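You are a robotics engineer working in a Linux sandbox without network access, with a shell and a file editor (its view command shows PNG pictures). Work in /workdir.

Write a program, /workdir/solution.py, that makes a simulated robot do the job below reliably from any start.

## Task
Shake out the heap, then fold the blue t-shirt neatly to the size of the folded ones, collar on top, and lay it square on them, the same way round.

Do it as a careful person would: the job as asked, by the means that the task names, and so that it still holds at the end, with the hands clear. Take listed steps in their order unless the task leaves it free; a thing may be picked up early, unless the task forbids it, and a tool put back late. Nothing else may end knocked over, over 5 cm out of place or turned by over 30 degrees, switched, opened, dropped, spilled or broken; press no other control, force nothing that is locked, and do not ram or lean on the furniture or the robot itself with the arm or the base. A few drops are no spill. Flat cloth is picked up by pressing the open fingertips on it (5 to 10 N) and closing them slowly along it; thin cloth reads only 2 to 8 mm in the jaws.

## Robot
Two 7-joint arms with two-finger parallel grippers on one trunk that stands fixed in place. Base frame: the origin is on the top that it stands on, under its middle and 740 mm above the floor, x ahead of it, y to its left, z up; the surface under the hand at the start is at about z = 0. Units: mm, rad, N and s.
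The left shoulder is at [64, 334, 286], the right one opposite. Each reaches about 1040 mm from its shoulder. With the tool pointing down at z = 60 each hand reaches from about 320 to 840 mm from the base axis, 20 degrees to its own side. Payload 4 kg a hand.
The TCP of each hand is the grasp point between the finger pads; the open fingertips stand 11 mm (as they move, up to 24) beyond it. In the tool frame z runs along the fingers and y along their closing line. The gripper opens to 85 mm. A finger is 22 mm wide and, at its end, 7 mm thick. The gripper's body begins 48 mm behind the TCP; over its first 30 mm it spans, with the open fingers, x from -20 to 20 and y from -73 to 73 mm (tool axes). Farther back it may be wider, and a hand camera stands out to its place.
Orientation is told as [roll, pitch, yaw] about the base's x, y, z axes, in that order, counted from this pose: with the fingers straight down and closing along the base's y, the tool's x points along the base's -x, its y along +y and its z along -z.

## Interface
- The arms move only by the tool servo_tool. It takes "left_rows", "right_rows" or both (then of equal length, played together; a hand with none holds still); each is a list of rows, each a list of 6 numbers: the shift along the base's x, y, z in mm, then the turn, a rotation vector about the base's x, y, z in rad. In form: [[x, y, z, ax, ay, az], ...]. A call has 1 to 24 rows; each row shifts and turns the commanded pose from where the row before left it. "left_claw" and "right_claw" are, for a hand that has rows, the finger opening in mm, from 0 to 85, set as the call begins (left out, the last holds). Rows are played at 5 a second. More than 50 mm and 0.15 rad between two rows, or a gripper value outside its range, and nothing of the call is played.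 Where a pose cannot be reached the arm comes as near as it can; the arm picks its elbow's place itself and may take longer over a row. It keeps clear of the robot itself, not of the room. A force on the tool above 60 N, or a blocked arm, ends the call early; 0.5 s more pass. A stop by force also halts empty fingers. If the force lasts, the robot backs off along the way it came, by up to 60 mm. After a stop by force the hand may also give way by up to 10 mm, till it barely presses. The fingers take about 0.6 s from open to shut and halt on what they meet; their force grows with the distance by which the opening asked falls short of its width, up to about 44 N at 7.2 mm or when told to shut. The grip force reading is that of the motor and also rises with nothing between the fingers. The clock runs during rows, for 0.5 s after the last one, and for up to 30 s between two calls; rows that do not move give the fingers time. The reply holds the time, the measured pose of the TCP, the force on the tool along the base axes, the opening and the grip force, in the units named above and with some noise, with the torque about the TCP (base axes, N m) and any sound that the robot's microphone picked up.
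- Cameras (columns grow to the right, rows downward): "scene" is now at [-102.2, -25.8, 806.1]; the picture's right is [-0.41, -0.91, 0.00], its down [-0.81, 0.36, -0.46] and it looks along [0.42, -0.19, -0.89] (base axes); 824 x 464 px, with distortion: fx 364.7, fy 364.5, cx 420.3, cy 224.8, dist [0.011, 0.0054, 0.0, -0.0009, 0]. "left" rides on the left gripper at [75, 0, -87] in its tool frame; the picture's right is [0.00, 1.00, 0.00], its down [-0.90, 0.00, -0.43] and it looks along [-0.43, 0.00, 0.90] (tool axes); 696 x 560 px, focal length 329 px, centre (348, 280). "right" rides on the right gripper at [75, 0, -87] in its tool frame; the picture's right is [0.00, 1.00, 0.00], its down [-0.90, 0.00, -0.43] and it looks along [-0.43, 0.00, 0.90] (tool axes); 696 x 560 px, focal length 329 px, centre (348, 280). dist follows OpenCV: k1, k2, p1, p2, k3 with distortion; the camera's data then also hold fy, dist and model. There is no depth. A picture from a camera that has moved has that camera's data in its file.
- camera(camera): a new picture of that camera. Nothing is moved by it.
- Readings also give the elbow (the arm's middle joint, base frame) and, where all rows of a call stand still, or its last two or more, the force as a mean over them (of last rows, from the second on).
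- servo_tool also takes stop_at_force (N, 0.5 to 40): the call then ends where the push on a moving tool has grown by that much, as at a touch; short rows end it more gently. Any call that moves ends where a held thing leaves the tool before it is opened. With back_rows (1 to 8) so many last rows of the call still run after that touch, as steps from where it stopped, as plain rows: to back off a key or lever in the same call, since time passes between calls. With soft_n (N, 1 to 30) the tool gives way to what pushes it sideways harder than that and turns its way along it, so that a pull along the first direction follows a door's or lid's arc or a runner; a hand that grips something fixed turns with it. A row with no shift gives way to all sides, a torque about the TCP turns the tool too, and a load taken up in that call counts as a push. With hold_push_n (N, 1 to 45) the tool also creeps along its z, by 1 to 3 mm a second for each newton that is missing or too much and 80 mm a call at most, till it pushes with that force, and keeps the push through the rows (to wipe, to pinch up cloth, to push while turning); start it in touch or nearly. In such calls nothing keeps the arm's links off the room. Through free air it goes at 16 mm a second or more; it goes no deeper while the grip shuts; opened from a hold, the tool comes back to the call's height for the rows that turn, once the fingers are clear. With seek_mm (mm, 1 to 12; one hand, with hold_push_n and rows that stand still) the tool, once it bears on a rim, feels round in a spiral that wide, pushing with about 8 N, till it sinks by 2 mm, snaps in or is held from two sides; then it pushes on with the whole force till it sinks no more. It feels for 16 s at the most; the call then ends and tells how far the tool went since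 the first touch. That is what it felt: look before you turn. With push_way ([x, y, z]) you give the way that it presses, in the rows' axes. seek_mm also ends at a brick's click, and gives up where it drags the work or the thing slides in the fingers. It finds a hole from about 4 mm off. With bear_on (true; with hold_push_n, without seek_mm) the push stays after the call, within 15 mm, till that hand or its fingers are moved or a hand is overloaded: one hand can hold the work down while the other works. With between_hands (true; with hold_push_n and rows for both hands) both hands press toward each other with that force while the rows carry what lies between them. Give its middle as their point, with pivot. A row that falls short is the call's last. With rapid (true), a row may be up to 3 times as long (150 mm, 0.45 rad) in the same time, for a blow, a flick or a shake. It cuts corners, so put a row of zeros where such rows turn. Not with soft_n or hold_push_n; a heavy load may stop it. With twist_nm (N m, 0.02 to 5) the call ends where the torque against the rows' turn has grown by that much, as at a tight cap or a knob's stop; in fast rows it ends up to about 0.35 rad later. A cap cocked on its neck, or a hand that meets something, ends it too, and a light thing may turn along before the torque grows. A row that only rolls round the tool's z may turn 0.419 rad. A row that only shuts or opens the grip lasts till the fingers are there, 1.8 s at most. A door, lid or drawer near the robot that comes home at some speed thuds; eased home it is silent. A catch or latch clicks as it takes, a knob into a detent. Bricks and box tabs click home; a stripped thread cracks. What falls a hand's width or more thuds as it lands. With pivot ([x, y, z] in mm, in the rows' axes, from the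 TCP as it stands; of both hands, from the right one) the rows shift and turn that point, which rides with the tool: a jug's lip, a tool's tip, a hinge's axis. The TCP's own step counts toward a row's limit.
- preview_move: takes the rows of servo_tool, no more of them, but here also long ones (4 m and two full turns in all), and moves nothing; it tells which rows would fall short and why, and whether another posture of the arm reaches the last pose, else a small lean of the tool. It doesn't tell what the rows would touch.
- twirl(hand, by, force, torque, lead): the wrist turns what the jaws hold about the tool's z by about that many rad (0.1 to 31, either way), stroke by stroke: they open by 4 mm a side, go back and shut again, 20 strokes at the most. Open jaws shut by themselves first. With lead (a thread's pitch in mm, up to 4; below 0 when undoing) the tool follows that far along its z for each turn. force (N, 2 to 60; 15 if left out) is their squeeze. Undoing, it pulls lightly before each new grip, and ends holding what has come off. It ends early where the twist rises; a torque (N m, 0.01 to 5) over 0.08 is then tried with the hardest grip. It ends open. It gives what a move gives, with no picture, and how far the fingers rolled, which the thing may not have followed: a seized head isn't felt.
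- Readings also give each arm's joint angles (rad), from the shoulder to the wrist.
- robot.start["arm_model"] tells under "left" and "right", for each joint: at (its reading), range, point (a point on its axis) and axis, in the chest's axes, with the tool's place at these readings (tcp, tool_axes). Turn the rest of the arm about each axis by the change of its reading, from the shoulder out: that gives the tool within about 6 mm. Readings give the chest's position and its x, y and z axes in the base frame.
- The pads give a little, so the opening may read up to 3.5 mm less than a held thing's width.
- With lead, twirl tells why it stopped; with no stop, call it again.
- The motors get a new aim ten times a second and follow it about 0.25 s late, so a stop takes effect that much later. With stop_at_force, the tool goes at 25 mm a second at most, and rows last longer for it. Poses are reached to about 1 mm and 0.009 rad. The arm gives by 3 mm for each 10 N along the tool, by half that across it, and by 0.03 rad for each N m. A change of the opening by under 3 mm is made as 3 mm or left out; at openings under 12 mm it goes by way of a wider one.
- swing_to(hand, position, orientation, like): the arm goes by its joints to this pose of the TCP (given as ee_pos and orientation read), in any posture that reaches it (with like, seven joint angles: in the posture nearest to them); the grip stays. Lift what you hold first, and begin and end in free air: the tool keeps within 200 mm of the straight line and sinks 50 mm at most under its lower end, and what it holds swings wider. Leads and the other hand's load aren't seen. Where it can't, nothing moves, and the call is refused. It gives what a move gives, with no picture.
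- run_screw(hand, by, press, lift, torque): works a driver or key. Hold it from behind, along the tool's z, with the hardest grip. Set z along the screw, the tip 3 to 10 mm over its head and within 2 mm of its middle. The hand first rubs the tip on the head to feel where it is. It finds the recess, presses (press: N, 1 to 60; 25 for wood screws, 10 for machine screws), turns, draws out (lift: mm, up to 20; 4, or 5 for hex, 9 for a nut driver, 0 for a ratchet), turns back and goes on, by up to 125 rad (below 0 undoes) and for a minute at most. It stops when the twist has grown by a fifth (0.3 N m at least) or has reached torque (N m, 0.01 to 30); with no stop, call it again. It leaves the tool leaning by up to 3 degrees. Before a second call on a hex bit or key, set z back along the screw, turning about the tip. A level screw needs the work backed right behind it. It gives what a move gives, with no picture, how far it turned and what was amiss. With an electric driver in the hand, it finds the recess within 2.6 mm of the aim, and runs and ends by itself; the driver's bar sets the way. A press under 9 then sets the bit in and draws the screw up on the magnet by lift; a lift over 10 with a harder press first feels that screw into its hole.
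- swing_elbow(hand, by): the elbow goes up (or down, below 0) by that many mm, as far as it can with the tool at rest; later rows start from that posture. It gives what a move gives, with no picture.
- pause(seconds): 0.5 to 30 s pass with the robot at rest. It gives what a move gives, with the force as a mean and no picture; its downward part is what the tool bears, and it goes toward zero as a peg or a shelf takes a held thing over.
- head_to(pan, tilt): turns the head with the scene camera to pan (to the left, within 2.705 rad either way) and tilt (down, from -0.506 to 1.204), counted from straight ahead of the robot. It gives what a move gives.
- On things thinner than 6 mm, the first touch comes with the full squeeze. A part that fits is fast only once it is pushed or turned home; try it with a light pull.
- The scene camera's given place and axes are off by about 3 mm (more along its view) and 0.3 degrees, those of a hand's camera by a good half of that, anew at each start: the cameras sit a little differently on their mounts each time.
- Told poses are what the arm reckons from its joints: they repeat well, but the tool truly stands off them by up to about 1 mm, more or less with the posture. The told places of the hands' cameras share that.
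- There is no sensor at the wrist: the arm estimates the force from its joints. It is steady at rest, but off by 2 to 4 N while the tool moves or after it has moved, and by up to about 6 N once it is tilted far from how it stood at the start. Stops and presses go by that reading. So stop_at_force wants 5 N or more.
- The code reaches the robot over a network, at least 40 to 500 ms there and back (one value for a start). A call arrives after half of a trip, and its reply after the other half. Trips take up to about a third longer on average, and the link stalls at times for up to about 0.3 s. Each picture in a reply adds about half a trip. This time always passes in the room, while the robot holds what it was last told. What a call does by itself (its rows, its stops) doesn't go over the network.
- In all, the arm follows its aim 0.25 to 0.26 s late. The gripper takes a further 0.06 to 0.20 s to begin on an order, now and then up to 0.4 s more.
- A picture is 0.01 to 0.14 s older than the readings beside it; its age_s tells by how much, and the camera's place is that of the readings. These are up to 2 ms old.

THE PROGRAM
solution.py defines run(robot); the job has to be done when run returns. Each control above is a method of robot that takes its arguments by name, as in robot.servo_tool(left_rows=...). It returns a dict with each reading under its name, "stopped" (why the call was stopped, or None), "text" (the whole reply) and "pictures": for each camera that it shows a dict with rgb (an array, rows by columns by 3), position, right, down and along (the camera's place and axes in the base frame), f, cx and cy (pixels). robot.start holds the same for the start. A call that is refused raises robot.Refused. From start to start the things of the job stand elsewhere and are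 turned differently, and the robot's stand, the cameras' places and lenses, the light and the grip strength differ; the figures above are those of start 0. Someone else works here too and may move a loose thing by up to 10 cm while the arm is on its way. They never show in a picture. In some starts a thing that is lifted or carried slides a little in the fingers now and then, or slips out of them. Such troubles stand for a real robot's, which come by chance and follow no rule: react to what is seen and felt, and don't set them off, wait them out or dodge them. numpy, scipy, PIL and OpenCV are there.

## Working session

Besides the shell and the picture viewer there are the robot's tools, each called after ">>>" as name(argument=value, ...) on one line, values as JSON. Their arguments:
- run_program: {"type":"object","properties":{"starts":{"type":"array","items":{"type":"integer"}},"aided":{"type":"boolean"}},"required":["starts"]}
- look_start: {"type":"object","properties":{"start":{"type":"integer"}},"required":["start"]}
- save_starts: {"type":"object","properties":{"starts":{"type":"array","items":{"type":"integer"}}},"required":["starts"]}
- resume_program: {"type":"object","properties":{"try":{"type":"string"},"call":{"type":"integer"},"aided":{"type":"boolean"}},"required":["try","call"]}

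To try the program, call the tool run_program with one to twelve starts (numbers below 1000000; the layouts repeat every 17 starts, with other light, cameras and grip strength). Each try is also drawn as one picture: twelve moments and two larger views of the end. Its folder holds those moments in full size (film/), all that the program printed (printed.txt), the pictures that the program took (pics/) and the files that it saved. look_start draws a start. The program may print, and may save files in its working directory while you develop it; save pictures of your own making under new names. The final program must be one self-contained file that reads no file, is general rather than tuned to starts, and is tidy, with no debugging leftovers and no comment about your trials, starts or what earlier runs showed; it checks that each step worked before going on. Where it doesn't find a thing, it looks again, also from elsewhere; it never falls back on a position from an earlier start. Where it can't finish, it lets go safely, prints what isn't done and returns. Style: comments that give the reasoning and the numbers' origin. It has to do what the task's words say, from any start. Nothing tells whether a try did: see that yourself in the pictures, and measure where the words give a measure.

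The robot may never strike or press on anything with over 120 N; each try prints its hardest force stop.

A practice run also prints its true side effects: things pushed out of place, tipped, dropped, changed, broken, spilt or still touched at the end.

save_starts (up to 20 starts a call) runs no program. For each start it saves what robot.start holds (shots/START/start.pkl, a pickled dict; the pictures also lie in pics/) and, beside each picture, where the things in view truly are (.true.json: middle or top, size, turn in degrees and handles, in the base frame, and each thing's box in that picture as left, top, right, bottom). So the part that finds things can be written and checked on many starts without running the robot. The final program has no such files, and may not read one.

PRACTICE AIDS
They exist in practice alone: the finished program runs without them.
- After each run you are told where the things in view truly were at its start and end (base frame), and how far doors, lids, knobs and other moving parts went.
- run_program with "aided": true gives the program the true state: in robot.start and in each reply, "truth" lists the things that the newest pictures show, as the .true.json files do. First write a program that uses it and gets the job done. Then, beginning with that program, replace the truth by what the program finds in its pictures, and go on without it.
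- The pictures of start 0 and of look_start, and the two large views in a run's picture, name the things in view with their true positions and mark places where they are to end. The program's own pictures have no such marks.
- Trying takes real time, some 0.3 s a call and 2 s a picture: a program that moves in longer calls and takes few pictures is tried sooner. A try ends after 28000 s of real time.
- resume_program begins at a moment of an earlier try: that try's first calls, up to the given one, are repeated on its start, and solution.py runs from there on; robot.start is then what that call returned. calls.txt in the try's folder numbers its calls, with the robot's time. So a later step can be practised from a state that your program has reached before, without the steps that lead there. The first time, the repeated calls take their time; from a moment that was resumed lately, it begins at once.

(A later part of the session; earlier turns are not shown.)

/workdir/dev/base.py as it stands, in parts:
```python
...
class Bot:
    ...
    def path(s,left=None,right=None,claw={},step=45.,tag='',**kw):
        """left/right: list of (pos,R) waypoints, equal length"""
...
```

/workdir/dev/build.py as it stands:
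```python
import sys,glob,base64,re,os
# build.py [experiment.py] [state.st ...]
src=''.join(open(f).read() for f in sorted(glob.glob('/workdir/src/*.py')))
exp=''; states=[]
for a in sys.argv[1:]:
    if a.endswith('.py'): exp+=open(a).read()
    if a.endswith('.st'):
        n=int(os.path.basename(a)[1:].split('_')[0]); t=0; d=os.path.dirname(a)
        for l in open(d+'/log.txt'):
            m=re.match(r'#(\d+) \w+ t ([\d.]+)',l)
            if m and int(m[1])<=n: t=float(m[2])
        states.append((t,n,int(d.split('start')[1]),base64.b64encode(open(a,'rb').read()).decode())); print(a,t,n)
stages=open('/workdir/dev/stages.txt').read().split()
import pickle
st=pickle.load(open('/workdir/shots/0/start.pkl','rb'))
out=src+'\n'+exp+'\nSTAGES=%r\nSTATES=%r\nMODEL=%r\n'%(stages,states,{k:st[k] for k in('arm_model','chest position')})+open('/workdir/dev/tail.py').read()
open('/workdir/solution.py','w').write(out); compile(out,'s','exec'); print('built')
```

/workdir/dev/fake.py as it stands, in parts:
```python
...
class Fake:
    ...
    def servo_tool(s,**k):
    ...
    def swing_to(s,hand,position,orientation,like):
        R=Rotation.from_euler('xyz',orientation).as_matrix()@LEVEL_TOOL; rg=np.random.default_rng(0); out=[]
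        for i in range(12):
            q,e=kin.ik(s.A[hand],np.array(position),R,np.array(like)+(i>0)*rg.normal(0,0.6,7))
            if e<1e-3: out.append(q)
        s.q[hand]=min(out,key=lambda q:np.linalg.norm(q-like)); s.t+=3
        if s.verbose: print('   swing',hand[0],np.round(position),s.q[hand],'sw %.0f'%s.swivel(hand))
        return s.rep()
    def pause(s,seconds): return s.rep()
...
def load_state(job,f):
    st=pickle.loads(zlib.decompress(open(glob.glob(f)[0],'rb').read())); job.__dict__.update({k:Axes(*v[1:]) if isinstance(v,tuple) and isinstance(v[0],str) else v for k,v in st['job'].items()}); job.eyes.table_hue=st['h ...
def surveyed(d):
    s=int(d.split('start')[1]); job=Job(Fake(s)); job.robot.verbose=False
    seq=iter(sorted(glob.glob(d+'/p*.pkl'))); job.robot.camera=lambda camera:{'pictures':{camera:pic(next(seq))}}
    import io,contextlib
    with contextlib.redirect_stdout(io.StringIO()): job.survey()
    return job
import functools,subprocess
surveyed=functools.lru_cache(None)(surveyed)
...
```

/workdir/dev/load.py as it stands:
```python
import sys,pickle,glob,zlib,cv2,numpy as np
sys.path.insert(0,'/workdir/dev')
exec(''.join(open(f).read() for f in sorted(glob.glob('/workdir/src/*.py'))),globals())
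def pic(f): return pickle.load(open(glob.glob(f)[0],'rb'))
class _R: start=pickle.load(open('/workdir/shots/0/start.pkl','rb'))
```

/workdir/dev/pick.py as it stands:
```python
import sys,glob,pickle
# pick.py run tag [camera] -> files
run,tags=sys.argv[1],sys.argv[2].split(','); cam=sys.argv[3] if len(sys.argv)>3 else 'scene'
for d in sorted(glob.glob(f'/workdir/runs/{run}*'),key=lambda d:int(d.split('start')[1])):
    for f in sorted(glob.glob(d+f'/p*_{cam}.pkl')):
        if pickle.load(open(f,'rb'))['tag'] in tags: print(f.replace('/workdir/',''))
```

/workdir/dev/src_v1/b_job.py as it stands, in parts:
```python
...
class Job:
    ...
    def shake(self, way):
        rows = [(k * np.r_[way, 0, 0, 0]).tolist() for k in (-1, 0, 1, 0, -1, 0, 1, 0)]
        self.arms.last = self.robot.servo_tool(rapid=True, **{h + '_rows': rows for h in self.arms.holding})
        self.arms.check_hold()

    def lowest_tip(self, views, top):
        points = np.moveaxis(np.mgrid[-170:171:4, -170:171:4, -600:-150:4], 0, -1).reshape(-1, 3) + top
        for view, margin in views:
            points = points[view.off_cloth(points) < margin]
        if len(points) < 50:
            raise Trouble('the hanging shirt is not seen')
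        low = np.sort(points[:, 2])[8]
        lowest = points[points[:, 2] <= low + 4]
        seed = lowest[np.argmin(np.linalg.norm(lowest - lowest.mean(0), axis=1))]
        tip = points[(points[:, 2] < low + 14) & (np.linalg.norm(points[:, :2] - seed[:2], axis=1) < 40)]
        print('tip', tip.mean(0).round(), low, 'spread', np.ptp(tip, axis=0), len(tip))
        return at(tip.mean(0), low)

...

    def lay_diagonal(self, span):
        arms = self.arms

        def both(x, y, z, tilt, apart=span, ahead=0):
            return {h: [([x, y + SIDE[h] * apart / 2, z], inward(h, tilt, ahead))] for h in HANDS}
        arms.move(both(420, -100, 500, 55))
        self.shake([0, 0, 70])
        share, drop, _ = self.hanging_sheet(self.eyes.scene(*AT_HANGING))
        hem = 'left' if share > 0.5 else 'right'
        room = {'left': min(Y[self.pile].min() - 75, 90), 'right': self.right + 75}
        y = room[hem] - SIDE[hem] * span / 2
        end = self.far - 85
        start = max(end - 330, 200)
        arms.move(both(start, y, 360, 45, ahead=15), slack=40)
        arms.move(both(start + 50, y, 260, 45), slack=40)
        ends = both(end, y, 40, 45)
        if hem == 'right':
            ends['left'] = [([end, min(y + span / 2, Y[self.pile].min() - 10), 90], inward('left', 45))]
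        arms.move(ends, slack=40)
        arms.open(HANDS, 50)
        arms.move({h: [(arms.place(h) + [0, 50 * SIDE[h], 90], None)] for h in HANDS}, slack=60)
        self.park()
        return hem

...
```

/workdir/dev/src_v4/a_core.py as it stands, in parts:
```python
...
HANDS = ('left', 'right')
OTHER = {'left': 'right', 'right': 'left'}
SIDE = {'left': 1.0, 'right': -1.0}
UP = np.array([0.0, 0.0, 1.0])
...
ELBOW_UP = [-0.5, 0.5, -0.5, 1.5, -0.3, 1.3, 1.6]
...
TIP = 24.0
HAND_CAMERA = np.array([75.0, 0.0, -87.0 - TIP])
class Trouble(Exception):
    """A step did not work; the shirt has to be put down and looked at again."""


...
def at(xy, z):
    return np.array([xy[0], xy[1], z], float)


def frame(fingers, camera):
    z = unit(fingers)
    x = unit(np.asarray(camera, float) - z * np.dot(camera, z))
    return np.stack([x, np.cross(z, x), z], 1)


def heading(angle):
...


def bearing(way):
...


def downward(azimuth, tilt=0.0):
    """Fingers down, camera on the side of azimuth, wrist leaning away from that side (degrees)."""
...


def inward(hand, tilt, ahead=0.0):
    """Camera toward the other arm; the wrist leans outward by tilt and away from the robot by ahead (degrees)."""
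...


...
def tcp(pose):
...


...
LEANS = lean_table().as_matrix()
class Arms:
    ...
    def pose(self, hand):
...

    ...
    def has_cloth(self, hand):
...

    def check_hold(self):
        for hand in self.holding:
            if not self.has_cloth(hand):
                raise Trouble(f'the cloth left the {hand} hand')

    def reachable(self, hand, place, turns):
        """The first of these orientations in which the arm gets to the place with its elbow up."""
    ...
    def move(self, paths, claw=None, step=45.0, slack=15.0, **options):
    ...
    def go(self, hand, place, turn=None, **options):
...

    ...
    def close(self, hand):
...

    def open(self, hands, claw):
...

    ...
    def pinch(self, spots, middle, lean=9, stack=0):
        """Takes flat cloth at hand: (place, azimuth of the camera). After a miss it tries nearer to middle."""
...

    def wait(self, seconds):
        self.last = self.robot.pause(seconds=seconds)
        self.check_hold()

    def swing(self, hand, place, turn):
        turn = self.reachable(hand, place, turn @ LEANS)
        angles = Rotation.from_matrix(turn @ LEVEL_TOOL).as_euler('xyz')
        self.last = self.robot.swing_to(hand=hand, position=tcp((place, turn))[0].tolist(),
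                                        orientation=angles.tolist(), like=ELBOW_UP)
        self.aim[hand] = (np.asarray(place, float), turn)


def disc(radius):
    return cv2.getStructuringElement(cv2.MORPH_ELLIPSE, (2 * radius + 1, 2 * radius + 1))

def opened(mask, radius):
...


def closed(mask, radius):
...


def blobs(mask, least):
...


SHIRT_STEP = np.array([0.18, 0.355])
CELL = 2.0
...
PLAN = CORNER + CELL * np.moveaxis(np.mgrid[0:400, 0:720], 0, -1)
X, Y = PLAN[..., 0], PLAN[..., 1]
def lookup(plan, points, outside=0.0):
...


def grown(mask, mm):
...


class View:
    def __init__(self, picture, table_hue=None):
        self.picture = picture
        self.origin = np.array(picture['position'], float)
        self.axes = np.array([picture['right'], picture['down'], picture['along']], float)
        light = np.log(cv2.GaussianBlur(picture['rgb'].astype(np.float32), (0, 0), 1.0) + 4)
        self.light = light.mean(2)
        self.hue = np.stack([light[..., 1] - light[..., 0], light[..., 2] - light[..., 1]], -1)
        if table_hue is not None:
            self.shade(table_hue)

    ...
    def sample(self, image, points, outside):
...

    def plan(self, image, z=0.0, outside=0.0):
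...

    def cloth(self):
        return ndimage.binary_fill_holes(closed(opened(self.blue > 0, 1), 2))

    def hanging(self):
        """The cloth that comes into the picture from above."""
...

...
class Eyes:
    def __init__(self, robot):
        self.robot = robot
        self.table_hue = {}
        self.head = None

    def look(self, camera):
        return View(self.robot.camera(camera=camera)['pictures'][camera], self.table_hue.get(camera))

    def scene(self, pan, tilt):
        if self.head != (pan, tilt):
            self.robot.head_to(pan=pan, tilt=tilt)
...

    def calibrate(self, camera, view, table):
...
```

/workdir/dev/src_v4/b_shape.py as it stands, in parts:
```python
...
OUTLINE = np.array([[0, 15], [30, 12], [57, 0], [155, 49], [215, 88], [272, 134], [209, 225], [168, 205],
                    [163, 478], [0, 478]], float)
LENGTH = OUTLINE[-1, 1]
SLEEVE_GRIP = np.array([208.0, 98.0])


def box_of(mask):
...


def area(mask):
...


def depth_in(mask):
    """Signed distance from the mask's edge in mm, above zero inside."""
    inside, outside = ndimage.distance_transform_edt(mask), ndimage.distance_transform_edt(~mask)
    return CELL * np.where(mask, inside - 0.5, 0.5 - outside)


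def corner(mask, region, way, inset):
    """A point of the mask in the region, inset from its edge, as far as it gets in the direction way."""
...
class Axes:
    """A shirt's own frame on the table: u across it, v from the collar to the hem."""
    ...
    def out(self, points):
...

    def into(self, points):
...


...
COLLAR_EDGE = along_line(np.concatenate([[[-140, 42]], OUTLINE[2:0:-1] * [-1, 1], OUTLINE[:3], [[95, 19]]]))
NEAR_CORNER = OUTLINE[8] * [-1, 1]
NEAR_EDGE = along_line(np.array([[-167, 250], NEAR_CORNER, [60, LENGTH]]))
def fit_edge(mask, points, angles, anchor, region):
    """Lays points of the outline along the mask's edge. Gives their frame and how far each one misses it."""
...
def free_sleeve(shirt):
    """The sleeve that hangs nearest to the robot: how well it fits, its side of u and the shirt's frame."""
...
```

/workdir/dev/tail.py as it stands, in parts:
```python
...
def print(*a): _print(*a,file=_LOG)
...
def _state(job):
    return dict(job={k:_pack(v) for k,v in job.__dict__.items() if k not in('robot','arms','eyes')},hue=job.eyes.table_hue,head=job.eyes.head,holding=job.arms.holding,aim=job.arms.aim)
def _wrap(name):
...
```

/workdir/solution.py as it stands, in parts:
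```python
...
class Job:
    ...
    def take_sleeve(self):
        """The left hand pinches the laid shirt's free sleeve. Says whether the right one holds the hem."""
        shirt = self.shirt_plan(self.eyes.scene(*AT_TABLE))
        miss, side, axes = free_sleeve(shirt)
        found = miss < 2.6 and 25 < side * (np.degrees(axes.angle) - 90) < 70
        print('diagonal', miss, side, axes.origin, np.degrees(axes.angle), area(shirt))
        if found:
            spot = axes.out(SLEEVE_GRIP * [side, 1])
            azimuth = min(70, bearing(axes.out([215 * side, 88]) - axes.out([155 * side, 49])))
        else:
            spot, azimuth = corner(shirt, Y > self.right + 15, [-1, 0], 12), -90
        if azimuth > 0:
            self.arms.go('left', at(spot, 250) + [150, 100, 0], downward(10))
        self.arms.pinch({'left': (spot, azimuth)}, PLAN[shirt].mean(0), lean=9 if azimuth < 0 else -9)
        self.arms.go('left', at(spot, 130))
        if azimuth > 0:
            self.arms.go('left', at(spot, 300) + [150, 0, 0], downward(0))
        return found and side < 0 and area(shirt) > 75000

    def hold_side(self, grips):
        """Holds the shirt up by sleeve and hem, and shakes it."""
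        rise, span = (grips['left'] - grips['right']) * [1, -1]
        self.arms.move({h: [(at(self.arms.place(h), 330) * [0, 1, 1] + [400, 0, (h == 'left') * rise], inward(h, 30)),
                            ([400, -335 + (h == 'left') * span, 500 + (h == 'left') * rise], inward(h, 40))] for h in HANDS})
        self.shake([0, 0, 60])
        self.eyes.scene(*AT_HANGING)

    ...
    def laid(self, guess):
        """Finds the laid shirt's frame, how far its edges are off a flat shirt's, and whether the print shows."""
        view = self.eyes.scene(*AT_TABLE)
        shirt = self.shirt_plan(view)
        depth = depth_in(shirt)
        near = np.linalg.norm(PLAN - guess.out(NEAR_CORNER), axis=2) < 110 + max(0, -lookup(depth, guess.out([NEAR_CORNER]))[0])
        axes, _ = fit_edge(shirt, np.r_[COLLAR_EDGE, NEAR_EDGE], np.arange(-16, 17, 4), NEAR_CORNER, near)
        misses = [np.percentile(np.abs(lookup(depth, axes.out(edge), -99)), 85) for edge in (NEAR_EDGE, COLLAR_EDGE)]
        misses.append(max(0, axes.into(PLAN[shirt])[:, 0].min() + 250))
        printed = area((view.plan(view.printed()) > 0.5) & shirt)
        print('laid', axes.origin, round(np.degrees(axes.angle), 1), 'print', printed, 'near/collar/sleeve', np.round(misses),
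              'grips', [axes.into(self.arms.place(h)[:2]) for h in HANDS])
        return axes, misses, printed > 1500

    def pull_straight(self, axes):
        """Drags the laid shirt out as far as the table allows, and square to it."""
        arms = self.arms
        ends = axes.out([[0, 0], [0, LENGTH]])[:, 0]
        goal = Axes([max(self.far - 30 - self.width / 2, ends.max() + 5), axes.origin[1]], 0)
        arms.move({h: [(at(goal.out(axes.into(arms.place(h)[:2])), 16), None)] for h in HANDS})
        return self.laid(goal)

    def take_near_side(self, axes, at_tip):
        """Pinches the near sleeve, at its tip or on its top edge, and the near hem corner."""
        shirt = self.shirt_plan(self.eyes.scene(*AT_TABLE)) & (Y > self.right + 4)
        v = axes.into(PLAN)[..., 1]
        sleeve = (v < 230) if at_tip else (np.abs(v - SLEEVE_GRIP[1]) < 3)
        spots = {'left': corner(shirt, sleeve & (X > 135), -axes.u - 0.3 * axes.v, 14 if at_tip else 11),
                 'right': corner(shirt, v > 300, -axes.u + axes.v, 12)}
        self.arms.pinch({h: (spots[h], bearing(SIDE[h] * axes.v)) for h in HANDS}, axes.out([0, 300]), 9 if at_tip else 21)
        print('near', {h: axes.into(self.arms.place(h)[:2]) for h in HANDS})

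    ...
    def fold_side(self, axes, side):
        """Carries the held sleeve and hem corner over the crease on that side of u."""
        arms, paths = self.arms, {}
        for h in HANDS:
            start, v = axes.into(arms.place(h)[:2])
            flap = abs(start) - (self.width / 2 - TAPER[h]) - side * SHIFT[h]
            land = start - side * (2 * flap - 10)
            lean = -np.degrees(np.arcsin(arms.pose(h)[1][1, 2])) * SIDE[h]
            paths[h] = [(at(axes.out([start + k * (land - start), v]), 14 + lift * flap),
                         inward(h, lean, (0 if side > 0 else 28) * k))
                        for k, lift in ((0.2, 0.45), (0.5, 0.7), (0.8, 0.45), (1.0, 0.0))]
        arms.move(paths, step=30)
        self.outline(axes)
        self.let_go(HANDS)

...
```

View /tmp/a.png

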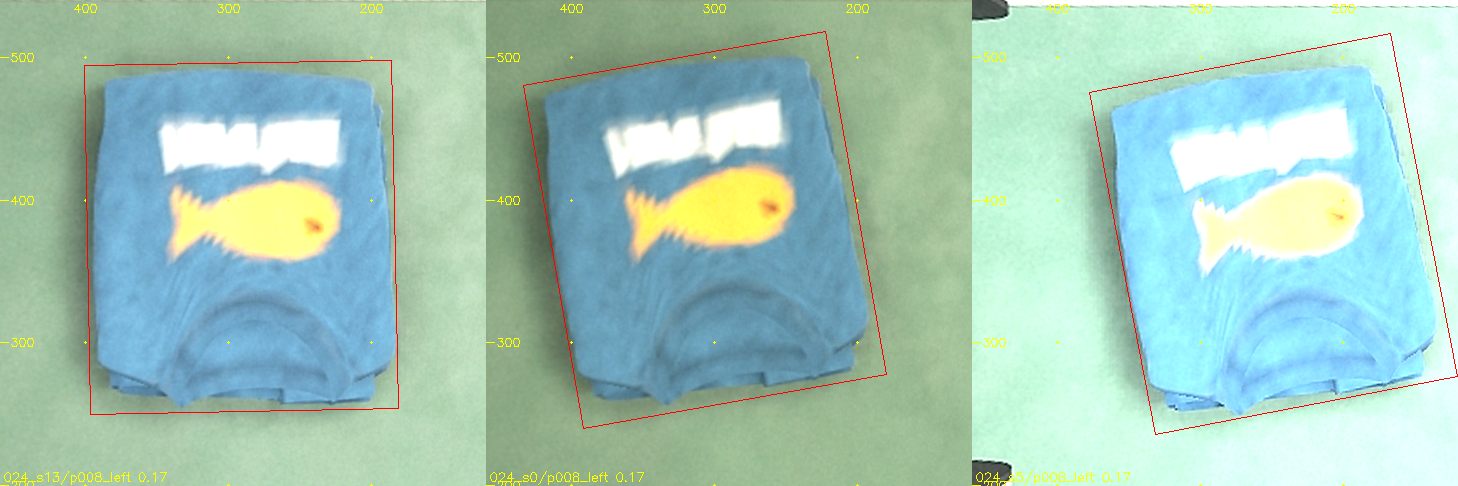

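```bash
cd /workdir && python3 - <<'E'
s=open('src/a_core.py').read()
s=s.replace('''    def wait(self, seconds):
        self.last = self.robot.pause(seconds=seconds)
        self.check_hold()

''','''    def shake(self, mm):
        rows = [[0, 0, k * mm, 0, 0, 0] for k in (-1, 0, 1, 0, -1, 0, 1, 0)]
        self.last = self.robot.servo_tool(rapid=True, **{hand + '_rows': rows for hand in self.holding})
        self.check_hold()

    def let_go(self, hands, claw=28):
        self.open(hands, claw)
        self.move({h: [(self.place(h) - 30 * self.pose(h)[1][:, 2], None), (self.place(h) + 130 * UP, None)]
                   for h in hands})

''')
s=s.replace('''        self.last = self.robot.swing_to(hand=hand, position=tcp((place, turn))[0].tolist(),
                                        orientation=angles.tolist(), like=ELBOW_UP)
        self.aim[hand] = (np.asarray(place, float), turn)
''','''        try:
            self.last = self.robot.swing_to(hand=hand, position=tcp((place, turn))[0].tolist(),
                                            orientation=angles.tolist(), like=ELBOW_UP)
            self.aim[hand] = (np.asarray(place, float), turn)
        except self.robot.Refused:
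            self.go(hand, place, turn)
''')
s=s.replace('''        for hand in self.holding:
            if not self.has_cloth(hand):
                raise Trouble(f'the cloth left the {hand} hand')
''','''        empty = {hand for hand in self.holding if not self.has_cloth(hand)}
        self.holding -= empty
        if empty:
            raise Trouble(f'the cloth left the {" and the ".join(empty)} hand')
''')
s=s.replace('''    def __init__(self, picture, table_hue=None):
        self.picture = picture
        self.origin = np.array(picture['position'], float)
''','''    def __init__(self, picture, table_hue=None, shift=(0, 0)):
        self.picture = picture
        self.origin = picture['position'] + at(shift, 0)
''')
s=s.replace('''        self.table_hue = {}
        self.head = None

    def look(self, camera):
        return View(self.robot.camera(camera=camera)['pictures'][camera], self.table_hue.get(camera))
''','''        self.table_hue = {}
        self.shift = {}
        self.head = None

    def look(self, camera):
        picture = self.robot.camera(camera=camera)['pictures'][camera]
        return View(picture, self.table_hue.get(camera), self.shift.get(camera, (0, 0)))
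''')
open('src/a_core.py','w').write(s)

s=open('src/b_shape.py').read()
s+='''

def table_corner(top):
    """Where the table's far edge (x) meets its right one (y)."""
    far, right = np.where(top, X, -1e3).max(0), np.where(top, Y, 1e3).min(1)
    rough = np.percentile(far[top.any(0)], 70), np.percentile(right[top.any(1)], 30)
    return np.array([np.median(far[np.abs(Y[0] - rough[1] - 115) < 85]),
                     np.median(right[np.abs(X[:, 0] - rough[0] + 90) < 60])])


def profile(mask, axes):
    """A folded shirt's two ends along v, and its two sides along u in rows 20 mm apart."""
    u, v = axes.into(PLAN[mask]).T
    rows = np.arange(v.min() + 30, v.max() - 12, 20)
    if len(rows) < 6:
        raise Trouble('the folded shirt is not seen whole')
    sides = np.array([(row.min(), row.max()) for row in (u[np.abs(v - k) < 3] for k in rows)])
    print('outline v', v.min().round(), v.max().round(), '\\n   near', sides[:, 0].round(), '\\n   far ', sides[:, 1].round())  # dbg
    return (v.min(), v.max()), rows, sides


def centred(mask, axes):
    """The frame on a folded shirt's middle line, from the collar on; its length and its widths."""
    (start, end), rows, sides = profile(mask, axes)
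    slope, offset = np.polyfit(rows[1:], sides[1:].mean(1), 1)
    return Axes(axes.out([offset + slope * start, start]), axes.angle + np.arctan(slope)), end - start, np.ptp(sides, axis=1)


def end_corners(mask, axes, inset):
    """Spots (u, v) in the two corners at the end that lies away from the collar."""
    u, v = axes.into(PLAN[mask]).T
    band = u[np.abs(v - v.max() + 45) < 8]
    spots = {}
    for hand, across in (('left', band.min() + inset), ('right', band.max() - inset)):
        edge = min(v[np.abs(u - across - k) < 3].max() for k in (-10, 10))
        spots[hand] = np.array([across, edge - HOLD])
    print('corners', spots)  # dbg
    return spots
'''
s=s.replace("SLEEVE_GRIP = np.array([208.0, 98.0])\n","SLEEVE_GRIP = np.array([208.0, 98.0])\nHOLD = 12.0\n")
open('src/b_shape.py','w').write(s)
E
cat > src/c_job.py <<'E'
AT_TABLE = (-0.2, 1.05)
AT_HANGING = (-0.15, 0.7)
PARK = {'left': np.array([470.0, 330.0, 330.0]), 'right': np.array([470.0, -480.0, 330.0])}
TAPER = {'left': 6, 'right': 28}
SHIFT = {'left': -18, 'right': -3}
PATIENCE = 430  # dbg


class Job:
    def __init__(self, robot):
        self.robot = robot
        self.arms = Arms(robot)
        self.eyes = Eyes(robot)

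    # Looking

    def park(self, hands=HANDS):
        for hand in hands:
            self.arms.swing(hand, PARK[hand], inward(hand, 20))

    def look_down(self, spot):
        turn = inward('left', 10)
        self.arms.go('left', at(spot, 440) - turn @ HAND_CAMERA, turn)
        return self.eyes.look('left')

    def survey(self):
        eyes = self.eyes
        self.park()
        view = eyes.scene(*AT_TABLE)
        eyes.calibrate('scene', view, (X > 50) & (X < 480) & (Y > -350))
        top = view.table_top()
        for hand in HANDS:
            near = eyes.look(hand)
            eyes.calibrate(hand, near, opened(top, 8))
        rough, fine = table_corner(top), table_corner(near.table_top())
        eyes.shift['scene'] = fine - rough if np.abs(fine - rough).max() < 20 else np.zeros(2)
        view.origin += at(eyes.shift['scene'], 0)
        self.far, self.right = rough + eyes.shift['scene']
        things = blobs(self.cloth_plan(view, 4), 2500)
        if len(things) < 2:
            raise Trouble('the heap and the pile are not both seen')
        self.pile = max(things[:2], key=filled)
        print('table', self.far, self.right, eyes.shift, 'fill', [(round(filled(t), 2), *box_of(t)[:2]) for t in things])  # dbg
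        self.measure_pile()

    def measure_pile(self):
        middle, near = box_of(self.pile)[0], grown(self.pile, 30)
        views = [self.look_down(middle + [ahead, 0]) for ahead in (90, -10)]
        inner = PLAN[depth_in(self.pile) > 35]

        def likeness(z):
            return np.corrcoef([v.sample(v.hue[..., 1], np.c_[inner, np.full(len(inner), z)], 0) for v in views])[0, 1]
        self.height = max(np.arange(10.0, 120), key=likeness)
        top = largest(self.cloth_plan(views[1], self.height - 4) & near, 'the pile')
        middle, sizes, angle = box_of(top)
        printed = (views[1].plan(views[1].printed(), self.height) > 0.5) & top
        if area(printed) < 1500:
            raise Trouble('the print on the pile is not seen')
        k = max(range(4), key=lambda k: (PLAN[printed].mean(0) - middle) @ heading(angle + k * np.pi / 2))
        self.length, self.width = sizes[k % 2] + 8, sizes[1 - k % 2] + 4
        down = heading(angle + k * np.pi / 2)
        self.goal = Axes(middle - down * self.length / 2, np.radians(bearing(down) + 90))
        self.print_at = self.goal.into(PLAN[printed].mean(0))
        print('pile', middle, bearing(down), self.width, self.length, self.height, likeness(self.height), self.print_at, area(printed))  # dbg

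    def cloth_plan(self, view, z):
        blue = opened(view.plan(view.blue, z, -1) > 0, 2)
        return ndimage.binary_fill_holes(closed(blue, 2)) & (Y > self.right - 80) & (X < self.far + 180)

    def shirt_plan(self, view, z):
        return largest(opened(self.cloth_plan(view, z) & ~grown(self.pile, 8), 3), 'the shirt')

    def look_at_table(self, z=4.0):
        """The scene camera's view and the shirt in it. Follows the pile if someone has moved it."""
        view = self.eyes.scene(*AT_TABLE)
        middle, sizes, _ = box_of(self.pile)
        for thing in blobs(self.cloth_plan(view, 4), 8000):
            place, size, _ = box_of(thing)
            if 15 < np.linalg.norm(place - middle) < 130 and np.abs(np.sort(size) - np.sort(sizes)).max() < 15 and filled(thing) > 0.8:
                self.pile = thing
                print('pile moved', place)  # dbg
        return view, self.shirt_plan(view, z)

    # Shaking out

    def pick_up(self):
        """Takes the shirt where it lies thickest and says with which hand."""
        arms = self.arms
        try:
            shirt = self.look_at_table(30)[1] & ~grown(self.pile, 35) & (X < self.far - 20) & (Y > self.right + 20)
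        except Trouble:
            shirt = np.zeros_like(self.pile)
        depth = depth_in(shirt)
        on_table = shirt.any() and depth.max() > 12
        spot = PLAN[blobs(depth > 0.8 * depth.max(), 1)[0]].mean(0) if on_table else box_of(self.pile)[0]
        floor = 0 if on_table else self.height + 10
        hand = 'right' if spot[1] < 0 else 'left'
        turn = arms.reachable(hand, at(spot, floor + 15), inward(hand, 0, 20) @ LEANS)
        arms.go(hand, at(spot, 250) + [120, 0, 0], turn, claw=50)
        for z in (60, 35, 12) if on_table and area(shirt) < 80000 else ():
            arms.go(hand, at(spot, z), turn, claw=50)
            if arms.close(hand):
                break
            arms.open([hand], 50)
        else:
            arms.pinch({hand: (spot, -90 * SIDE[hand])}, spot + [20, 0], stack=floor)
        arms.go(hand, at(spot, floor + 250) + [60, 0, 0])
        return hand

    def hang_pose(self, hand, ahead=0.45):
        return np.array([min(400.0, self.far - 120), -40.0, 855.0]), frame([ahead, -0.87 * SIDE[hand], -0.2], UP)

    def hang_from(self, holder):
        arms, free = self.arms, OTHER[holder]
        if free in arms.holding:
            arms.open([free], 85)
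            place, turn = arms.pose(free)
            arms.go(free, place - 70 * turn[:, 2])
        top, turn = self.hang_pose(holder)
        waiting = at(top, 420) + [100, SIDE[free] * 290, 0], frame([0.2, -SIDE[free], 0], UP)
        arms.move({holder: [(top, turn)], free: [waiting]})

    def lowest_tip(self, views, top):
        points = np.moveaxis(np.mgrid[-170:171:4, -170:171:4, -620:-150:3], 0, -1).reshape(-1, 3) + top
        for view, cloth, margin in views:
            points = points[view.off(cloth, points) < margin]
        if len(points) < 50:
            raise Trouble('the hanging shirt is not seen')
        low = np.sort(points[:, 2])[5]
        lowest = points[points[:, 2] <= low + 3.5]
        seed = lowest[np.argmin(np.linalg.norm(lowest - lowest.mean(0), axis=1))]
        tip = points[(points[:, 2] < low + 10) & (np.linalg.norm(points[:, :2] - seed[:2], axis=1) < 35)]
        print('tip', tip.mean(0).round(), low, 'spread', np.ptp(tip, axis=0), len(tip))  # dbg
        return at(tip.mean(0), low + 2)

    def take_lowest(self, holder, depth):
        arms, eyes, free = self.arms, self.eyes, OTHER[holder]
        top, turn = arms.place(holder), frame([-0.3, -SIDE[free], 0.05], UP)
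        way, views = turn[:, 2], []

        def look_from(place):
            arms.go(free, place - 62 * UP, turn, claw=85)
            view = eyes.look(free)
            views.insert(0, (view, view.hanging(), 1.5))
        view = eyes.scene(*AT_HANGING)
        sheet = np.moveaxis(np.mgrid[0:1, -100:101:5, -620:-150:4], 0, -1).reshape(-1, 3) + top
        seen = sheet[view.off(view.hanging(), sheet) < 1]
        if len(seen) < 20:
            raise Trouble('the hanging shirt is not seen')
        for ahead in (135, -5):
            look_from(at(top, np.sort(seen[:, 2])[3] + 20) + [ahead, 190 * SIDE[free], 0])
        view = eyes.scene(*AT_HANGING)
        views.append((view, view.cloth(), 8))
        look_from(self.lowest_tip(views, top) - 105 * at(way, 0))
        grasp = self.lowest_tip(views, top) + depth * UP + (TIP + 3) * way
        arms.move({free: [(grasp - 90 * way, turn), (grasp, turn)]}, step=30)
        if not arms.close(free):
            arms.open([free], 85)
            arms.go(free, grasp - 150 * way)
            return None
        return top[2] - grasp[2]

    def hand_over(self, old, length):
        new = OTHER[old]
        span = max(0.7 * length, 200) - 40
        level = at(self.hang_pose(new)[0], 620) + [0, SIDE[new] * 0.3 * span, 0]
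        aside = level + [0, SIDE[old] * span, -40]
        self.arms.move({new: [(level, frame([0.2, -SIDE[new], -0.2], UP))],
                        old: [(aside, frame([0.4, -SIDE[old], -0.5], UP))]})
        self.hang_from(new)

    def shake_out(self, holder):
        """Hand over hand to the lowest tip, until two opposite tips are held. Gives their distance."""
        self.hang_from(holder)
        grips = misses = 0
        while misses < 4:
            self.arms.shake(90)
            length = self.take_lowest(holder, 10 + 6 * min(misses, 2))
            print('length', length)  # dbg
            if length is None:
                misses += 1
                self.arms.go(holder, *self.hang_pose(holder, (0.45, 1.4, 0.0)[misses % 3]))
            elif length > 440 or (grips >= 2 and length > 400) or grips >= 4:
                return length
            else:
                self.hand_over(holder, length)
                holder, grips, misses = OTHER[holder], grips + 1, 0
        raise Trouble('the hanging shirt could not be gripped')

    def lay_diagonal(self, span):
        arms = self.arms
        middle = np.clip(Y[self.pile].min() - 275, self.right + 195, self.right + 265)

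        def both(x, z, tilt, ahead=0):
            return {h: [([x, middle + SIDE[h] * span / 2, max(z, 60 * SIDE[h])], inward(h, tilt, ahead))] for h in HANDS}
        arms.move(both(420, 485, 55))
        arms.shake(70)
        end = self.far - 85
        start = max(end - 330, 200)
        legs = both(start, 365, 45, 15), both(start + 50, 250, 40), both(end, 20, 35)
        arms.move({h: sum((leg[h] for leg in legs), []) for h in HANDS})
        arms.let_go(['left'], 50)
        self.park(['left'])

    def take_sleeve(self):
        """The left hand pinches the laid shirt's free sleeve. Says whether the right one holds the hem."""
        arms, shirt = self.arms, self.look_at_table()[1]
        miss, side, axes = free_sleeve(shirt)
        found = miss < 2.6 and 25 < side * (np.degrees(axes.angle) - 90) < 70
        print('diagonal', miss, side, axes.origin, np.degrees(axes.angle), area(shirt))  # dbg
        if found:
            spot = axes.out(SLEEVE_GRIP * [side, 1])
            azimuth = min(70, bearing(axes.out(OUTLINE[4] * [side, 1]) - axes.out(OUTLINE[3] * [side, 1])))
        else:
            spot, azimuth = corner(shirt, (Y > self.right + 100) & (X > 135), [-1, 0], HOLD), -90
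        if azimuth > 0:
            arms.go('left', at(spot, 250) + [150, 100, 0], downward(10))
        arms.pinch({'left': (spot, azimuth)}, PLAN[shirt].mean(0), lean=9 if azimuth < 0 else -9)
        arms.go('left', at(spot, 130))
        if azimuth > 0:
            arms.go('left', at(spot, 300) + [150, 0, 0], downward(0))
        return found and side < 0 and area(shirt) > 75000

    # Laying flat

    def hold_side(self, grips):
        """Holds the shirt up by sleeve and hem, and shakes it."""
        rise, span = (grips['left'] - grips['right']) * [1, -1]
        self.arms.move({h: [([400, self.arms.place(h)[1], 330 + (h == 'left') * rise], inward(h, 30)),
                            ([400, -335 + (h == 'left') * span, 500 + (h == 'left') * rise], inward(h, 40))] for h in HANDS})
        self.arms.shake(60)
        self.eyes.scene(*AT_HANGING)  # dbg

    def lay_side(self, grips, brush=0):
        collar = min(Y[self.pile].min() - 15, self.right + LENGTH + 35)
        nearest, ahead = {'left': 90, 'right': 195}, {'left': 0.04, 'right': 0.075}
        paths, foot = {}, np.clip(self.far - 435, 90, 125)
        for h, (u, v) in grips.items():
            drop = u + OUTLINE[:, 0].max()
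            stations = [(90, drop + 28), (105, drop - 10), (foot + 75 + brush, drop - 40),
                        (foot + 200 + brush / 2, drop - 188), (foot + drop - 4, 16)]
            paths[h] = [([max(x, nearest[h]), collar - v, z], inward(h, 15 + z / 20, ahead[h] * z - 10)) for x, z in stations]
        self.arms.move(paths)
        return self.laid(Axes([foot + 280, collar - 15], 0))

    def laid(self, guess):
        """Finds the laid shirt's frame, how far its edges are off a flat shirt's, and whether the print shows."""
        view, shirt = self.look_at_table()
        depth, hem = depth_in(shirt), guess.out(NEAR_CORNER)
        near = np.linalg.norm(PLAN - hem, axis=2) < 110 + max(0, -lookup(depth, [hem])[0])
        axes, _ = fit_edge(shirt, np.r_[COLLAR_EDGE, NEAR_EDGE], np.arange(-16, 17, 4), NEAR_CORNER, near)
        misses = [np.percentile(np.abs(lookup(depth, axes.out(edge), -99)), 85) for edge in (NEAR_EDGE, COLLAR_EDGE)]
        misses.append(max(0, axes.into(PLAN[shirt])[:, 0].min() + 250))
        printed = area((view.plan(view.printed()) > 0.5) & shirt)
        print('laid', axes.origin, round(np.degrees(axes.angle), 1), 'print', printed, 'near/collar/sleeve', np.round(misses), 'grips', [axes.into(self.arms.place(h)[:2]) for h in HANDS])  # dbg
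        return axes, misses, printed > 1500

    def pull_straight(self, axes):
        """Drags the laid shirt out as far as the table allows, and square to it."""
        arms = self.arms
        ends = axes.out([[0, 0], [0, LENGTH]])[:, 0]
        goal = Axes([max(self.far - 20 - self.width / 2, ends.max() + 5), axes.origin[1]], 0)
        arms.move({h: [(at(goal.out(axes.into(arms.place(h)[:2])), 16), None)] for h in HANDS})
        return self.laid(goal)

    def take_near_side(self, axes, at_tip):
        """Pinches the near sleeve, at its tip or on its top edge, and the near hem corner."""
        shirt = self.look_at_table()[1] & (Y > self.right + 2)
        v = axes.into(PLAN)[..., 1]
        sleeve = (v < 230) if at_tip else (np.abs(v - SLEEVE_GRIP[1]) < 3)
        spots = {'left': corner(shirt, sleeve & (X > 135), -axes.u - 0.3 * axes.v, 14 if at_tip else 11),
                 'right': corner(shirt, v > 300, -axes.u + axes.v, HOLD)}
        self.arms.pinch({h: (spots[h], bearing(SIDE[h] * axes.v)) for h in HANDS}, axes.out([0, 300]), 9 if at_tip else 21)
        print('near', {h: axes.into(self.arms.place(h)[:2]) for h in HANDS})  # dbg

    def turn_over(self, axes):
        arms = self.arms
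        arms.move({h: [(at(arms.place(h), 60), None), ([self.far - 45, arms.place(h)[1], 50], None)] for h in HANDS})
        arms.let_go(HANDS, 50)
        self.take_near_side(axes, False)
        return {h: np.array([-axes.into(arms.place(h)[:2])[0], v]) for h, v in zip(HANDS, (SLEEVE_GRIP[1], LENGTH - 14))}

    def lay_flat(self):
        """Lays the shirt and turns it over until it lies flat on its front. Gives its frame, or None."""
        grips = {'left': SLEEVE_GRIP, 'right': np.array([155.0, 453.0])}
        for turns in range(5):
            for brush in (0, 50, 100):
                self.hold_side(grips)
                axes, (side, collar, sleeve), front = self.lay_side(grips, brush)
                usable = turns and not front and max(side, collar) < 20
                if not usable or sleeve < 45:
                    break
            if side > 45:
                break
            if usable:
                axes, (side, collar, _), _ = self.pull_straight(axes)
                if max(side, collar) < 12 + turns:
                    return axes
            if self.arms.last['time_s'] > PATIENCE: break  # dbg
            grips = self.turn_over(axes)
        self.hold_side(grips)
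        return None

    def open_out(self):
        holder = self.pick_up()
        for _ in range(5):
            self.lay_diagonal(max(self.shake_out(holder) - 22, 220))
            axes = self.lay_flat() if self.take_sleeve() else None
            if axes:
                return axes
            holder = 'left'
            if self.arms.last['time_s'] > PATIENCE - 100: break  # dbg
        raise Trouble('the shirt would not lie flat')

    # Folding

    def fold_side(self, axes, side):
        """Carries the held sleeve and hem corner over the crease on that side of u."""
        arms, paths = self.arms, {}
        for h in HANDS:
            start, v = axes.into(arms.place(h)[:2])
            flap = side * (start - SHIFT[h]) - (self.width / 2 - TAPER[h])
            land = start - side * (2 * flap - 10)
            lean = -np.degrees(np.arcsin(arms.pose(h)[1][1, 2])) * SIDE[h]
            paths[h] = [(at(axes.out([start + k * (land - start), v]), 14 + lift * flap),
                         inward(h, lean, (0 if side > 0 else 28) * k))
                        for k, lift in ((0.2, 0.45), (0.5, 0.7), (0.8, 0.45), (1.0, 0.0))]
        arms.move(paths, step=30)
        arms.let_go(HANDS)

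    def fold_half(self, axes):
        arms = self.arms
        self.park()
        self.look_down(axes.out([0, 200])); self.park(['left'])  # dbg
        shirt = self.look_at_table(10)[1]
        axes, length, widths = centred(shirt, axes)
        if abs(length - LENGTH) > 30 or abs(widths.max() - self.width) > 30 or widths.min() < 0.6 * self.width:
            raise Trouble(f'the sides did not fold straight ({length:.0f} by {widths.min():.0f} to {widths.max():.0f} mm)')
        spots = end_corners(shirt & (Y > self.right + 2), axes, 20)
        arms.pinch({h: (axes.out(spots[h]), bearing(SIDE[h] * axes.v)) for h in HANDS}, axes.out([0, LENGTH / 2]), 15, 3)
        fold = self.length + 9
        arc = [(0.08, 0.25), (0.25, 0.6), (0.5, 0.85), (0.8, 0.5), (1.0, 0.0)]
        arms.move({h: [(at(axes.out([u, v + k * (2 * (fold - v) + 25)]), 22 + lift * (v - fold)), arms.pose(h)[1]) for k, lift in arc]
                   for h, (u, v) in spots.items()})
        arms.let_go(HANDS)
        return axes

    # Stacking

    def take_folded(self, axes):
        self.park()
        self.look_at_table()
        shirt = self.shirt_plan(self.look_down(axes.out([0, self.length / 2])), 12)
        _, length, widths = centred(shirt, axes)
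        if not -35 < length - self.length < 20 or abs(widths.max() - self.width) > 30:
            raise Trouble(f'the folded shirt is not the size of the others ({length:.0f} by {widths.max():.0f} mm)')
        self.measure_pile()
        self.look_down(axes.out([0, self.length / 2]))
        spots = end_corners(shirt, axes, 28)
        self.arms.pinch({h: (axes.out(spots[h]), bearing(SIDE[h] * axes.u)) for h in HANDS}, axes.out([0, self.length / 2]), 27, 5)

    def stack(self, axes):
        arms, goal = self.arms, self.goal
        across = (arms.place('right') - arms.place('left')) * [0.5, 0.5, 0]
        turns = {h: arms.pose(h)[1] for h in HANDS}
        hang = self.height + self.length - 15
        first, last = max(-18, (175 - goal.origin[0]) / goal.v[0]), self.length - HOLD - 2
        turned = np.radians(bearing(-goal.u) - bearing(across))
        lifted = (arms.place('left') + across)[:2] - 60 * axes.v
        stations = [(lifted, 110, 0, 0), (lifted, hang + 30, 0, 0)]
        stations += [(lifted + k * (goal.out([0, 370 - goal.origin[0]]) - lifted), hang + 40, k, 15 * k) for k in (0.25, 0.5, 0.75, 1)]
        stations += [(goal.out([0, first]), hang + 15, 1, 30), (goal.out([0, last]), self.height + 15, 1, 30)]
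        paths = {h: [] for h in HANDS}
        for middle, z, k, lean in stations:
            spin = Rotation.from_rotvec(at(goal.u, 0) * np.radians(lean)) * Rotation.from_rotvec(UP * k * turned)
            for h in HANDS:
                paths[h].append((at(middle, z) - SIDE[h] * spin.apply(across) * [1, 1, 0], spin.as_matrix() @ turns[h]))
        arms.move({h: path[:-1] for h, path in paths.items()})
        arms.move({h: path[-1:] for h, path in paths.items()}, step=25)
        arms.let_go(HANDS)
        self.park()

    def check_stack(self):
        goal = self.goal
        view = self.look_down(goal.out([0, self.length / 2]))
        top = largest(self.cloth_plan(view, self.height + 12) & grown(self.pile, 120), 'the pile')
        u, v = goal.into(PLAN[top]).T
        over = np.array([-u.min() - self.width / 2, u.max() - self.width / 2, -v.min(), v.max() - self.length])
        printed = (view.plan(view.printed(), self.height + 32) > 0.5) & top
        off = goal.into(PLAN[printed].mean(0)) - self.print_at if area(printed) > 1500 else np.full(2, np.inf)
        print('check over', over, 'print off', off, area(printed))  # dbg
        self.park(['left'])
        if over.max() > 22 or np.abs(off).max() > 40:
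            raise Trouble('the shirt does not lie square on the pile')

    def fold_and_stack(self):
        axes = self.open_out()
        self.fold_side(axes, 1)
        self.take_near_side(axes, True)
        self.fold_side(axes, -1)
        axes = self.fold_half(axes)
        self.take_folded(axes)
        self.stack(axes)
        self.check_stack()

    def put_down(self):
        """Lowers whatever is held onto the clear middle of the table, lets go and parks."""
        arms = self.arms
        try:
            if arms.holding:
                arms.move({h: [(at(arms.place(h), max(arms.place(h)[2], 280)), None)] for h in HANDS}, slack=80)
                apart = {h: 90 if len(arms.holding) == 2 else 0 if h in arms.holding else 330 for h in HANDS}
                arms.move({h: [([self.far - 200, -150 + SIDE[h] * apart[h], z if h in arms.holding else 330], inward(h, 30))
                               for z in (max(arms.place(h)[2], 330), 140)] for h in HANDS}, slack=80)
        except (Trouble, self.robot.Refused) as trouble:
            print(f'While putting the shirt down: {trouble}.')
        arms.open(HANDS, 50)
        for hand in HANDS:
            try:
                arms.go(hand, arms.place(hand) + max(0, 250 - arms.place(hand)[2]) * UP, slack=80)
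            except (Trouble, self.robot.Refused) as trouble:
                print(f'While lifting the {hand} hand: {trouble}.')
        self.park()


def run(robot):
    job = Job(robot)
    job.survey()
    for _ in range(5):
        try:
            job.fold_and_stack()
            print('The shirt lies folded on the pile.')
            return
        except (Trouble, robot.Refused) as trouble:
            print(f'Starting again: {trouble}.')
            job.put_down()
        if job.arms.last['time_s'] > 200: break  # dbg
    print('Not done: the shirt is not folded on the pile.')
E
python3 - <<'E'
s=open('/workdir/src/a_core.py').read()
s=s.replace('''SHIRT_STEP = ''','''def largest(mask, name):
    found = blobs(mask, 1000)
    if not found:
        raise Trouble(f'{name} is not seen')
    return found[0]


SHIRT_STEP = ''')
s=s.replace('''    def cloth(self):''','''    def table_top(self):
        return largest(opened(self.plan(self.table) > 0.5, 3), 'the table')

    def cloth(self):''')
open('/workdir/src/a_core.py','w').write(s)
s=open('/workdir/src/b_shape.py').read()
s=s.replace('''def depth_in(''','''def filled(mask):
    return area(mask) / box_of(mask)[1].prod()


def depth_in(''')
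open('/workdir/src/b_shape.py','w').write(s)
s=open('/workdir/dev/tail.py').read()
s=s.replace("hue=job.eyes.table_hue,head","hue=job.eyes.table_hue,shift=job.eyes.shift,head").replace("job.eyes.table_hue=st['hue'];","job.eyes.table_hue=st['hue']; job.eyes.shift=st.get('shift',{});")
open('/workdir/dev/tail.py','w').write(s)
s=open('/workdir/dev/fake.py').read()
s=s.replace("job.eyes.table_hue=st['hue'];","job.eyes.table_hue=st['hue']; job.eyes.shift=st.get('shift',{});")
s=s.replace("""    with contextlib.redirect_stdout(io.StringIO()): job.survey()
""","""    job.measure_pile=lambda:None
    with contextlib.redirect_stdout(io.StringIO()): job.survey()
    del job.measure_pile
""")
open('/workdir/dev/fake.py','w').write(s)
E
echo "survey measure_pile pick_up take_lowest hand_over lay_diagonal take_sleeve hold_side lay_side pull_straight turn_over take_near_side fold_side fold_half take_folded stack check_stack put_down" > dev/stages.txt
cat > /tmp/t.py <<'E'
exec(open('dev/fake.py').read())
seen=set()
for d in sorted(glob.glob('runs/02[234]_start*'),key=lambda d:int(d.split('start')[1])):
    s=int(d.split('start')[1])
    if s in seen: continue
    seen.add(s)
    job=surveyed(d); print(s,job.far,job.right,job.eyes.shift,box_of(job.pile)[:2],round(filled(job.pile),2),Y[job.pile].min())
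E
python3 /tmp/t.py
```

```text
0 550.0 -430.0 {'scene': array([-6., -6.])} (array([384.6, 311.5]), array([264.3, 228.6])) 0.91 184.0
1 552.0 -430.0 {'scene': array([-6., -8.])} (array([354.8, 192.4]), array([259.7, 224.8])) 0.92 70.0
2 554.0 -432.0 {'scene': array([-8., -2.])} (array([394.1, 304. ]), array([231. , 261.7])) 0.91 190.0
3 502.0 -388.0 {'scene': array([ 2., -2.])} (array([282., 382.]), array([224., 260.])) 0.86 270.0
5 552.0 -430.0 {'scene': array([-8., -6.])} (array([382.6, 254.6]), array([263. , 227.2])) 0.91 128.0
6 552.0 -430.0 {'scene': array([6., 2.])} (array([326.3, 192.9]), array([230.8, 253. ])) 0.91 70.0
7 552.0 -430.0 {'scene': array([ 6., -8.])} (array([340.9, 307.8]), array([234.8, 253.2])) 0.91 188.0
9 550.0 -432.0 {'scene': array([-2., -8.])} (array([340.8, 230.3]), array([228.8, 258.8])) 0.91 116.0
10 500.0 -382.0 {'scene': array([-4., -8.])} (array([340., 243.]), array([230., 256.])) 0.93 128.0
12 552.0 -430.0 {'scene': array([0., 2.])} (array([358., 244.]), array([228., 256.])) 0.92 130.0
13 552.0 -430.0 {'scene': array([-2., -2.])} (array([382., 296.]), array([228., 260.])) 0.92 182.0
16 552.0 -426.0 {'scene': array([ 0., -2.])} (array([335.5, 215.8]), array([229.5, 261.4])) 0.91 98.0
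```

```bash
cd /workdir && ls runs/025_start13/*.pkl | xargs -n1 basename | tr '\n' ' '; cat > dev/dry.py <<'E'
exec(open('dev/fake.py').read())
A='runs/024_start13/p%03d_*.pkl'; B='runs/025_start13/p%03d_*.pkl'
seq=[A%k for k in (4,5,6,5,8,9,17,19,21,22,24,32,34,36,37,39,49,57,61,65,72,76,80,87)]+[B%k for k in (91,93,100,111,112,124,123)]+[A%5,A%8,B%123,B%137]
it=iter(seq); r=Fake(13); r.verbose=False
def cam(camera):
    f=glob.glob(next(it))[0]; assert camera in f,(f,camera); return {'pictures':{camera:pic(f)}}
r.camera=cam
run(r); print(r.t)
E
python3 dev/dry.py
```

```text
p091_scene.pkl p093_scene.pkl p095_scene.pkl p099_left.pkl p100_scene.pkl p105_scene.pkl p111_left.pkl p112_scene.pkl p117_scene.pkl p123_left.pkl p124_scene.pkl p135_scene.pkl p137_left.pkl table 552.0 -432.0 {'scene': array([-2., -4.])} fill [(np.float64(0.92), array([382., 294.]), array([228., 260.])), (np.float64(0.69), array([ 242.4, -229.7]), array([159.7, 229.1]))]
pile [374.6 290.7] 0.939190924167633 211.84092712402344 239.9688262939453 38.0 0.9987226831680595 [ -9.8 154. ] 8876.0
tip [362.  14. 562.] 555.9572604244836 spread [56. 64.  9.] 587
tip [362.  14. 562.] 555.9572604244836 spread [56. 64.  9.] 587
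length 285.7084148422657
tip [378. -78. 364.] 357.9820021721539 spread [28. 60.  9.] 156
tip [378. -78. 364.] 357.9820021721539 spread [28. 60.  9.] 156
length 483.70841484226565
diagonal 0.9996272 -1 [255.5  -1. ] 49.95387383571847 103928.0
laid [406.1  84.4] 6.0 print 0.0 near/collar/sleeve [ 2. 17. 41.] grips [array([175.3, 120.3]), array([ 85.6, 467.8])]
near {'left': array([-170.1,   97.1]), 'right': array([-136.6,  464. ])}
laid [384.2  62.2] -1.2 print 9780.0 near/collar/sleeve [4. 3. 1.] grips [array([172.5,  75.7]), array([146.3, 442.3])]
   r 12 [ 232. -414.   29.] fingers [  1.  54. -84.] q [-1.   0.7 -0.   2.3 -0.5  0.6  3.1] sw -1 gap 287 LIMIT [7] e 0.00
   r 3 [ 232. -414.   29.] fingers [  1.  54. -84.] q [-1.   0.7 -0.   2.3 -0.5  0.6  3.1] sw -1 gap 292 LIMIT [7] e 0.00
   r 3 [ 232. -414.   29.] fingers [  1.  54. -84.] q [-1.   0.7 -0.   2.3 -0.5  0.6  3.1] sw -1 gap 292 LIMIT [7] e 0.00
near {'left': array([-190.9,   99.4]), 'right': array([-142.2,  466.5])}
laid [394.   65.9] -1.3 print 0.0 near/collar/sleeve [4. 7. 7.] grips [array([183.7,  78.9]), array([143.2, 445.8])]
laid [421.5  66. ] 0.1 print 0.0 near/collar/sleeve [3. 8. 6.] grips [array([188.1,  79.2]), array([147.1, 446.1])]
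near {'left': array([-226.4,  149. ]), 'right': array([-152.2,  468.8])}
outline v 4.0 488.0 
   near [-104. -108. -110. -114. -114. -112. -112. -110. -110. -110. -108. -106. -104. -100.  -98.  -96.  -94.  -92.  -88.  -86.  -80.  -76.  -72.] 
   far  [84. 84. 86. 90. 92. 94. 94. 94. 94. 96. 96. 96. 96. 96. 96. 96. 94. 94. 96. 96. 96. 94. 90.]
corners {'left': array([-66. , 466.8]), 'right': array([ 70.4, 464. ])}
outline v -17.0 209.0 
   near [ -98. -101. -104. -103. -104. -107. -106. -105. -106. -110.] 
   far  [ 92.  93.  96.  97.  98.  97.  98.  99. 100.  99.]
pile [374.6 290.7] 0.939190924167633 211.84092712402344 239.9688262939453 38.0 0.9987226831680595 [ -9.8 154. ] 8876.0
corners {'left': array([-78.2, 190.9]), 'right': array([ 72.3, 195.7])}
check over [-5.4 18.4  5.6 -2.2] print off [ -0.8 -20.6] 8060.0
The shirt lies folded on the pile.
219.80000000000007
```

```bash
cd /workdir && python3 dev/build.py && cp -r src dev/src_v5
```

```text
built
```

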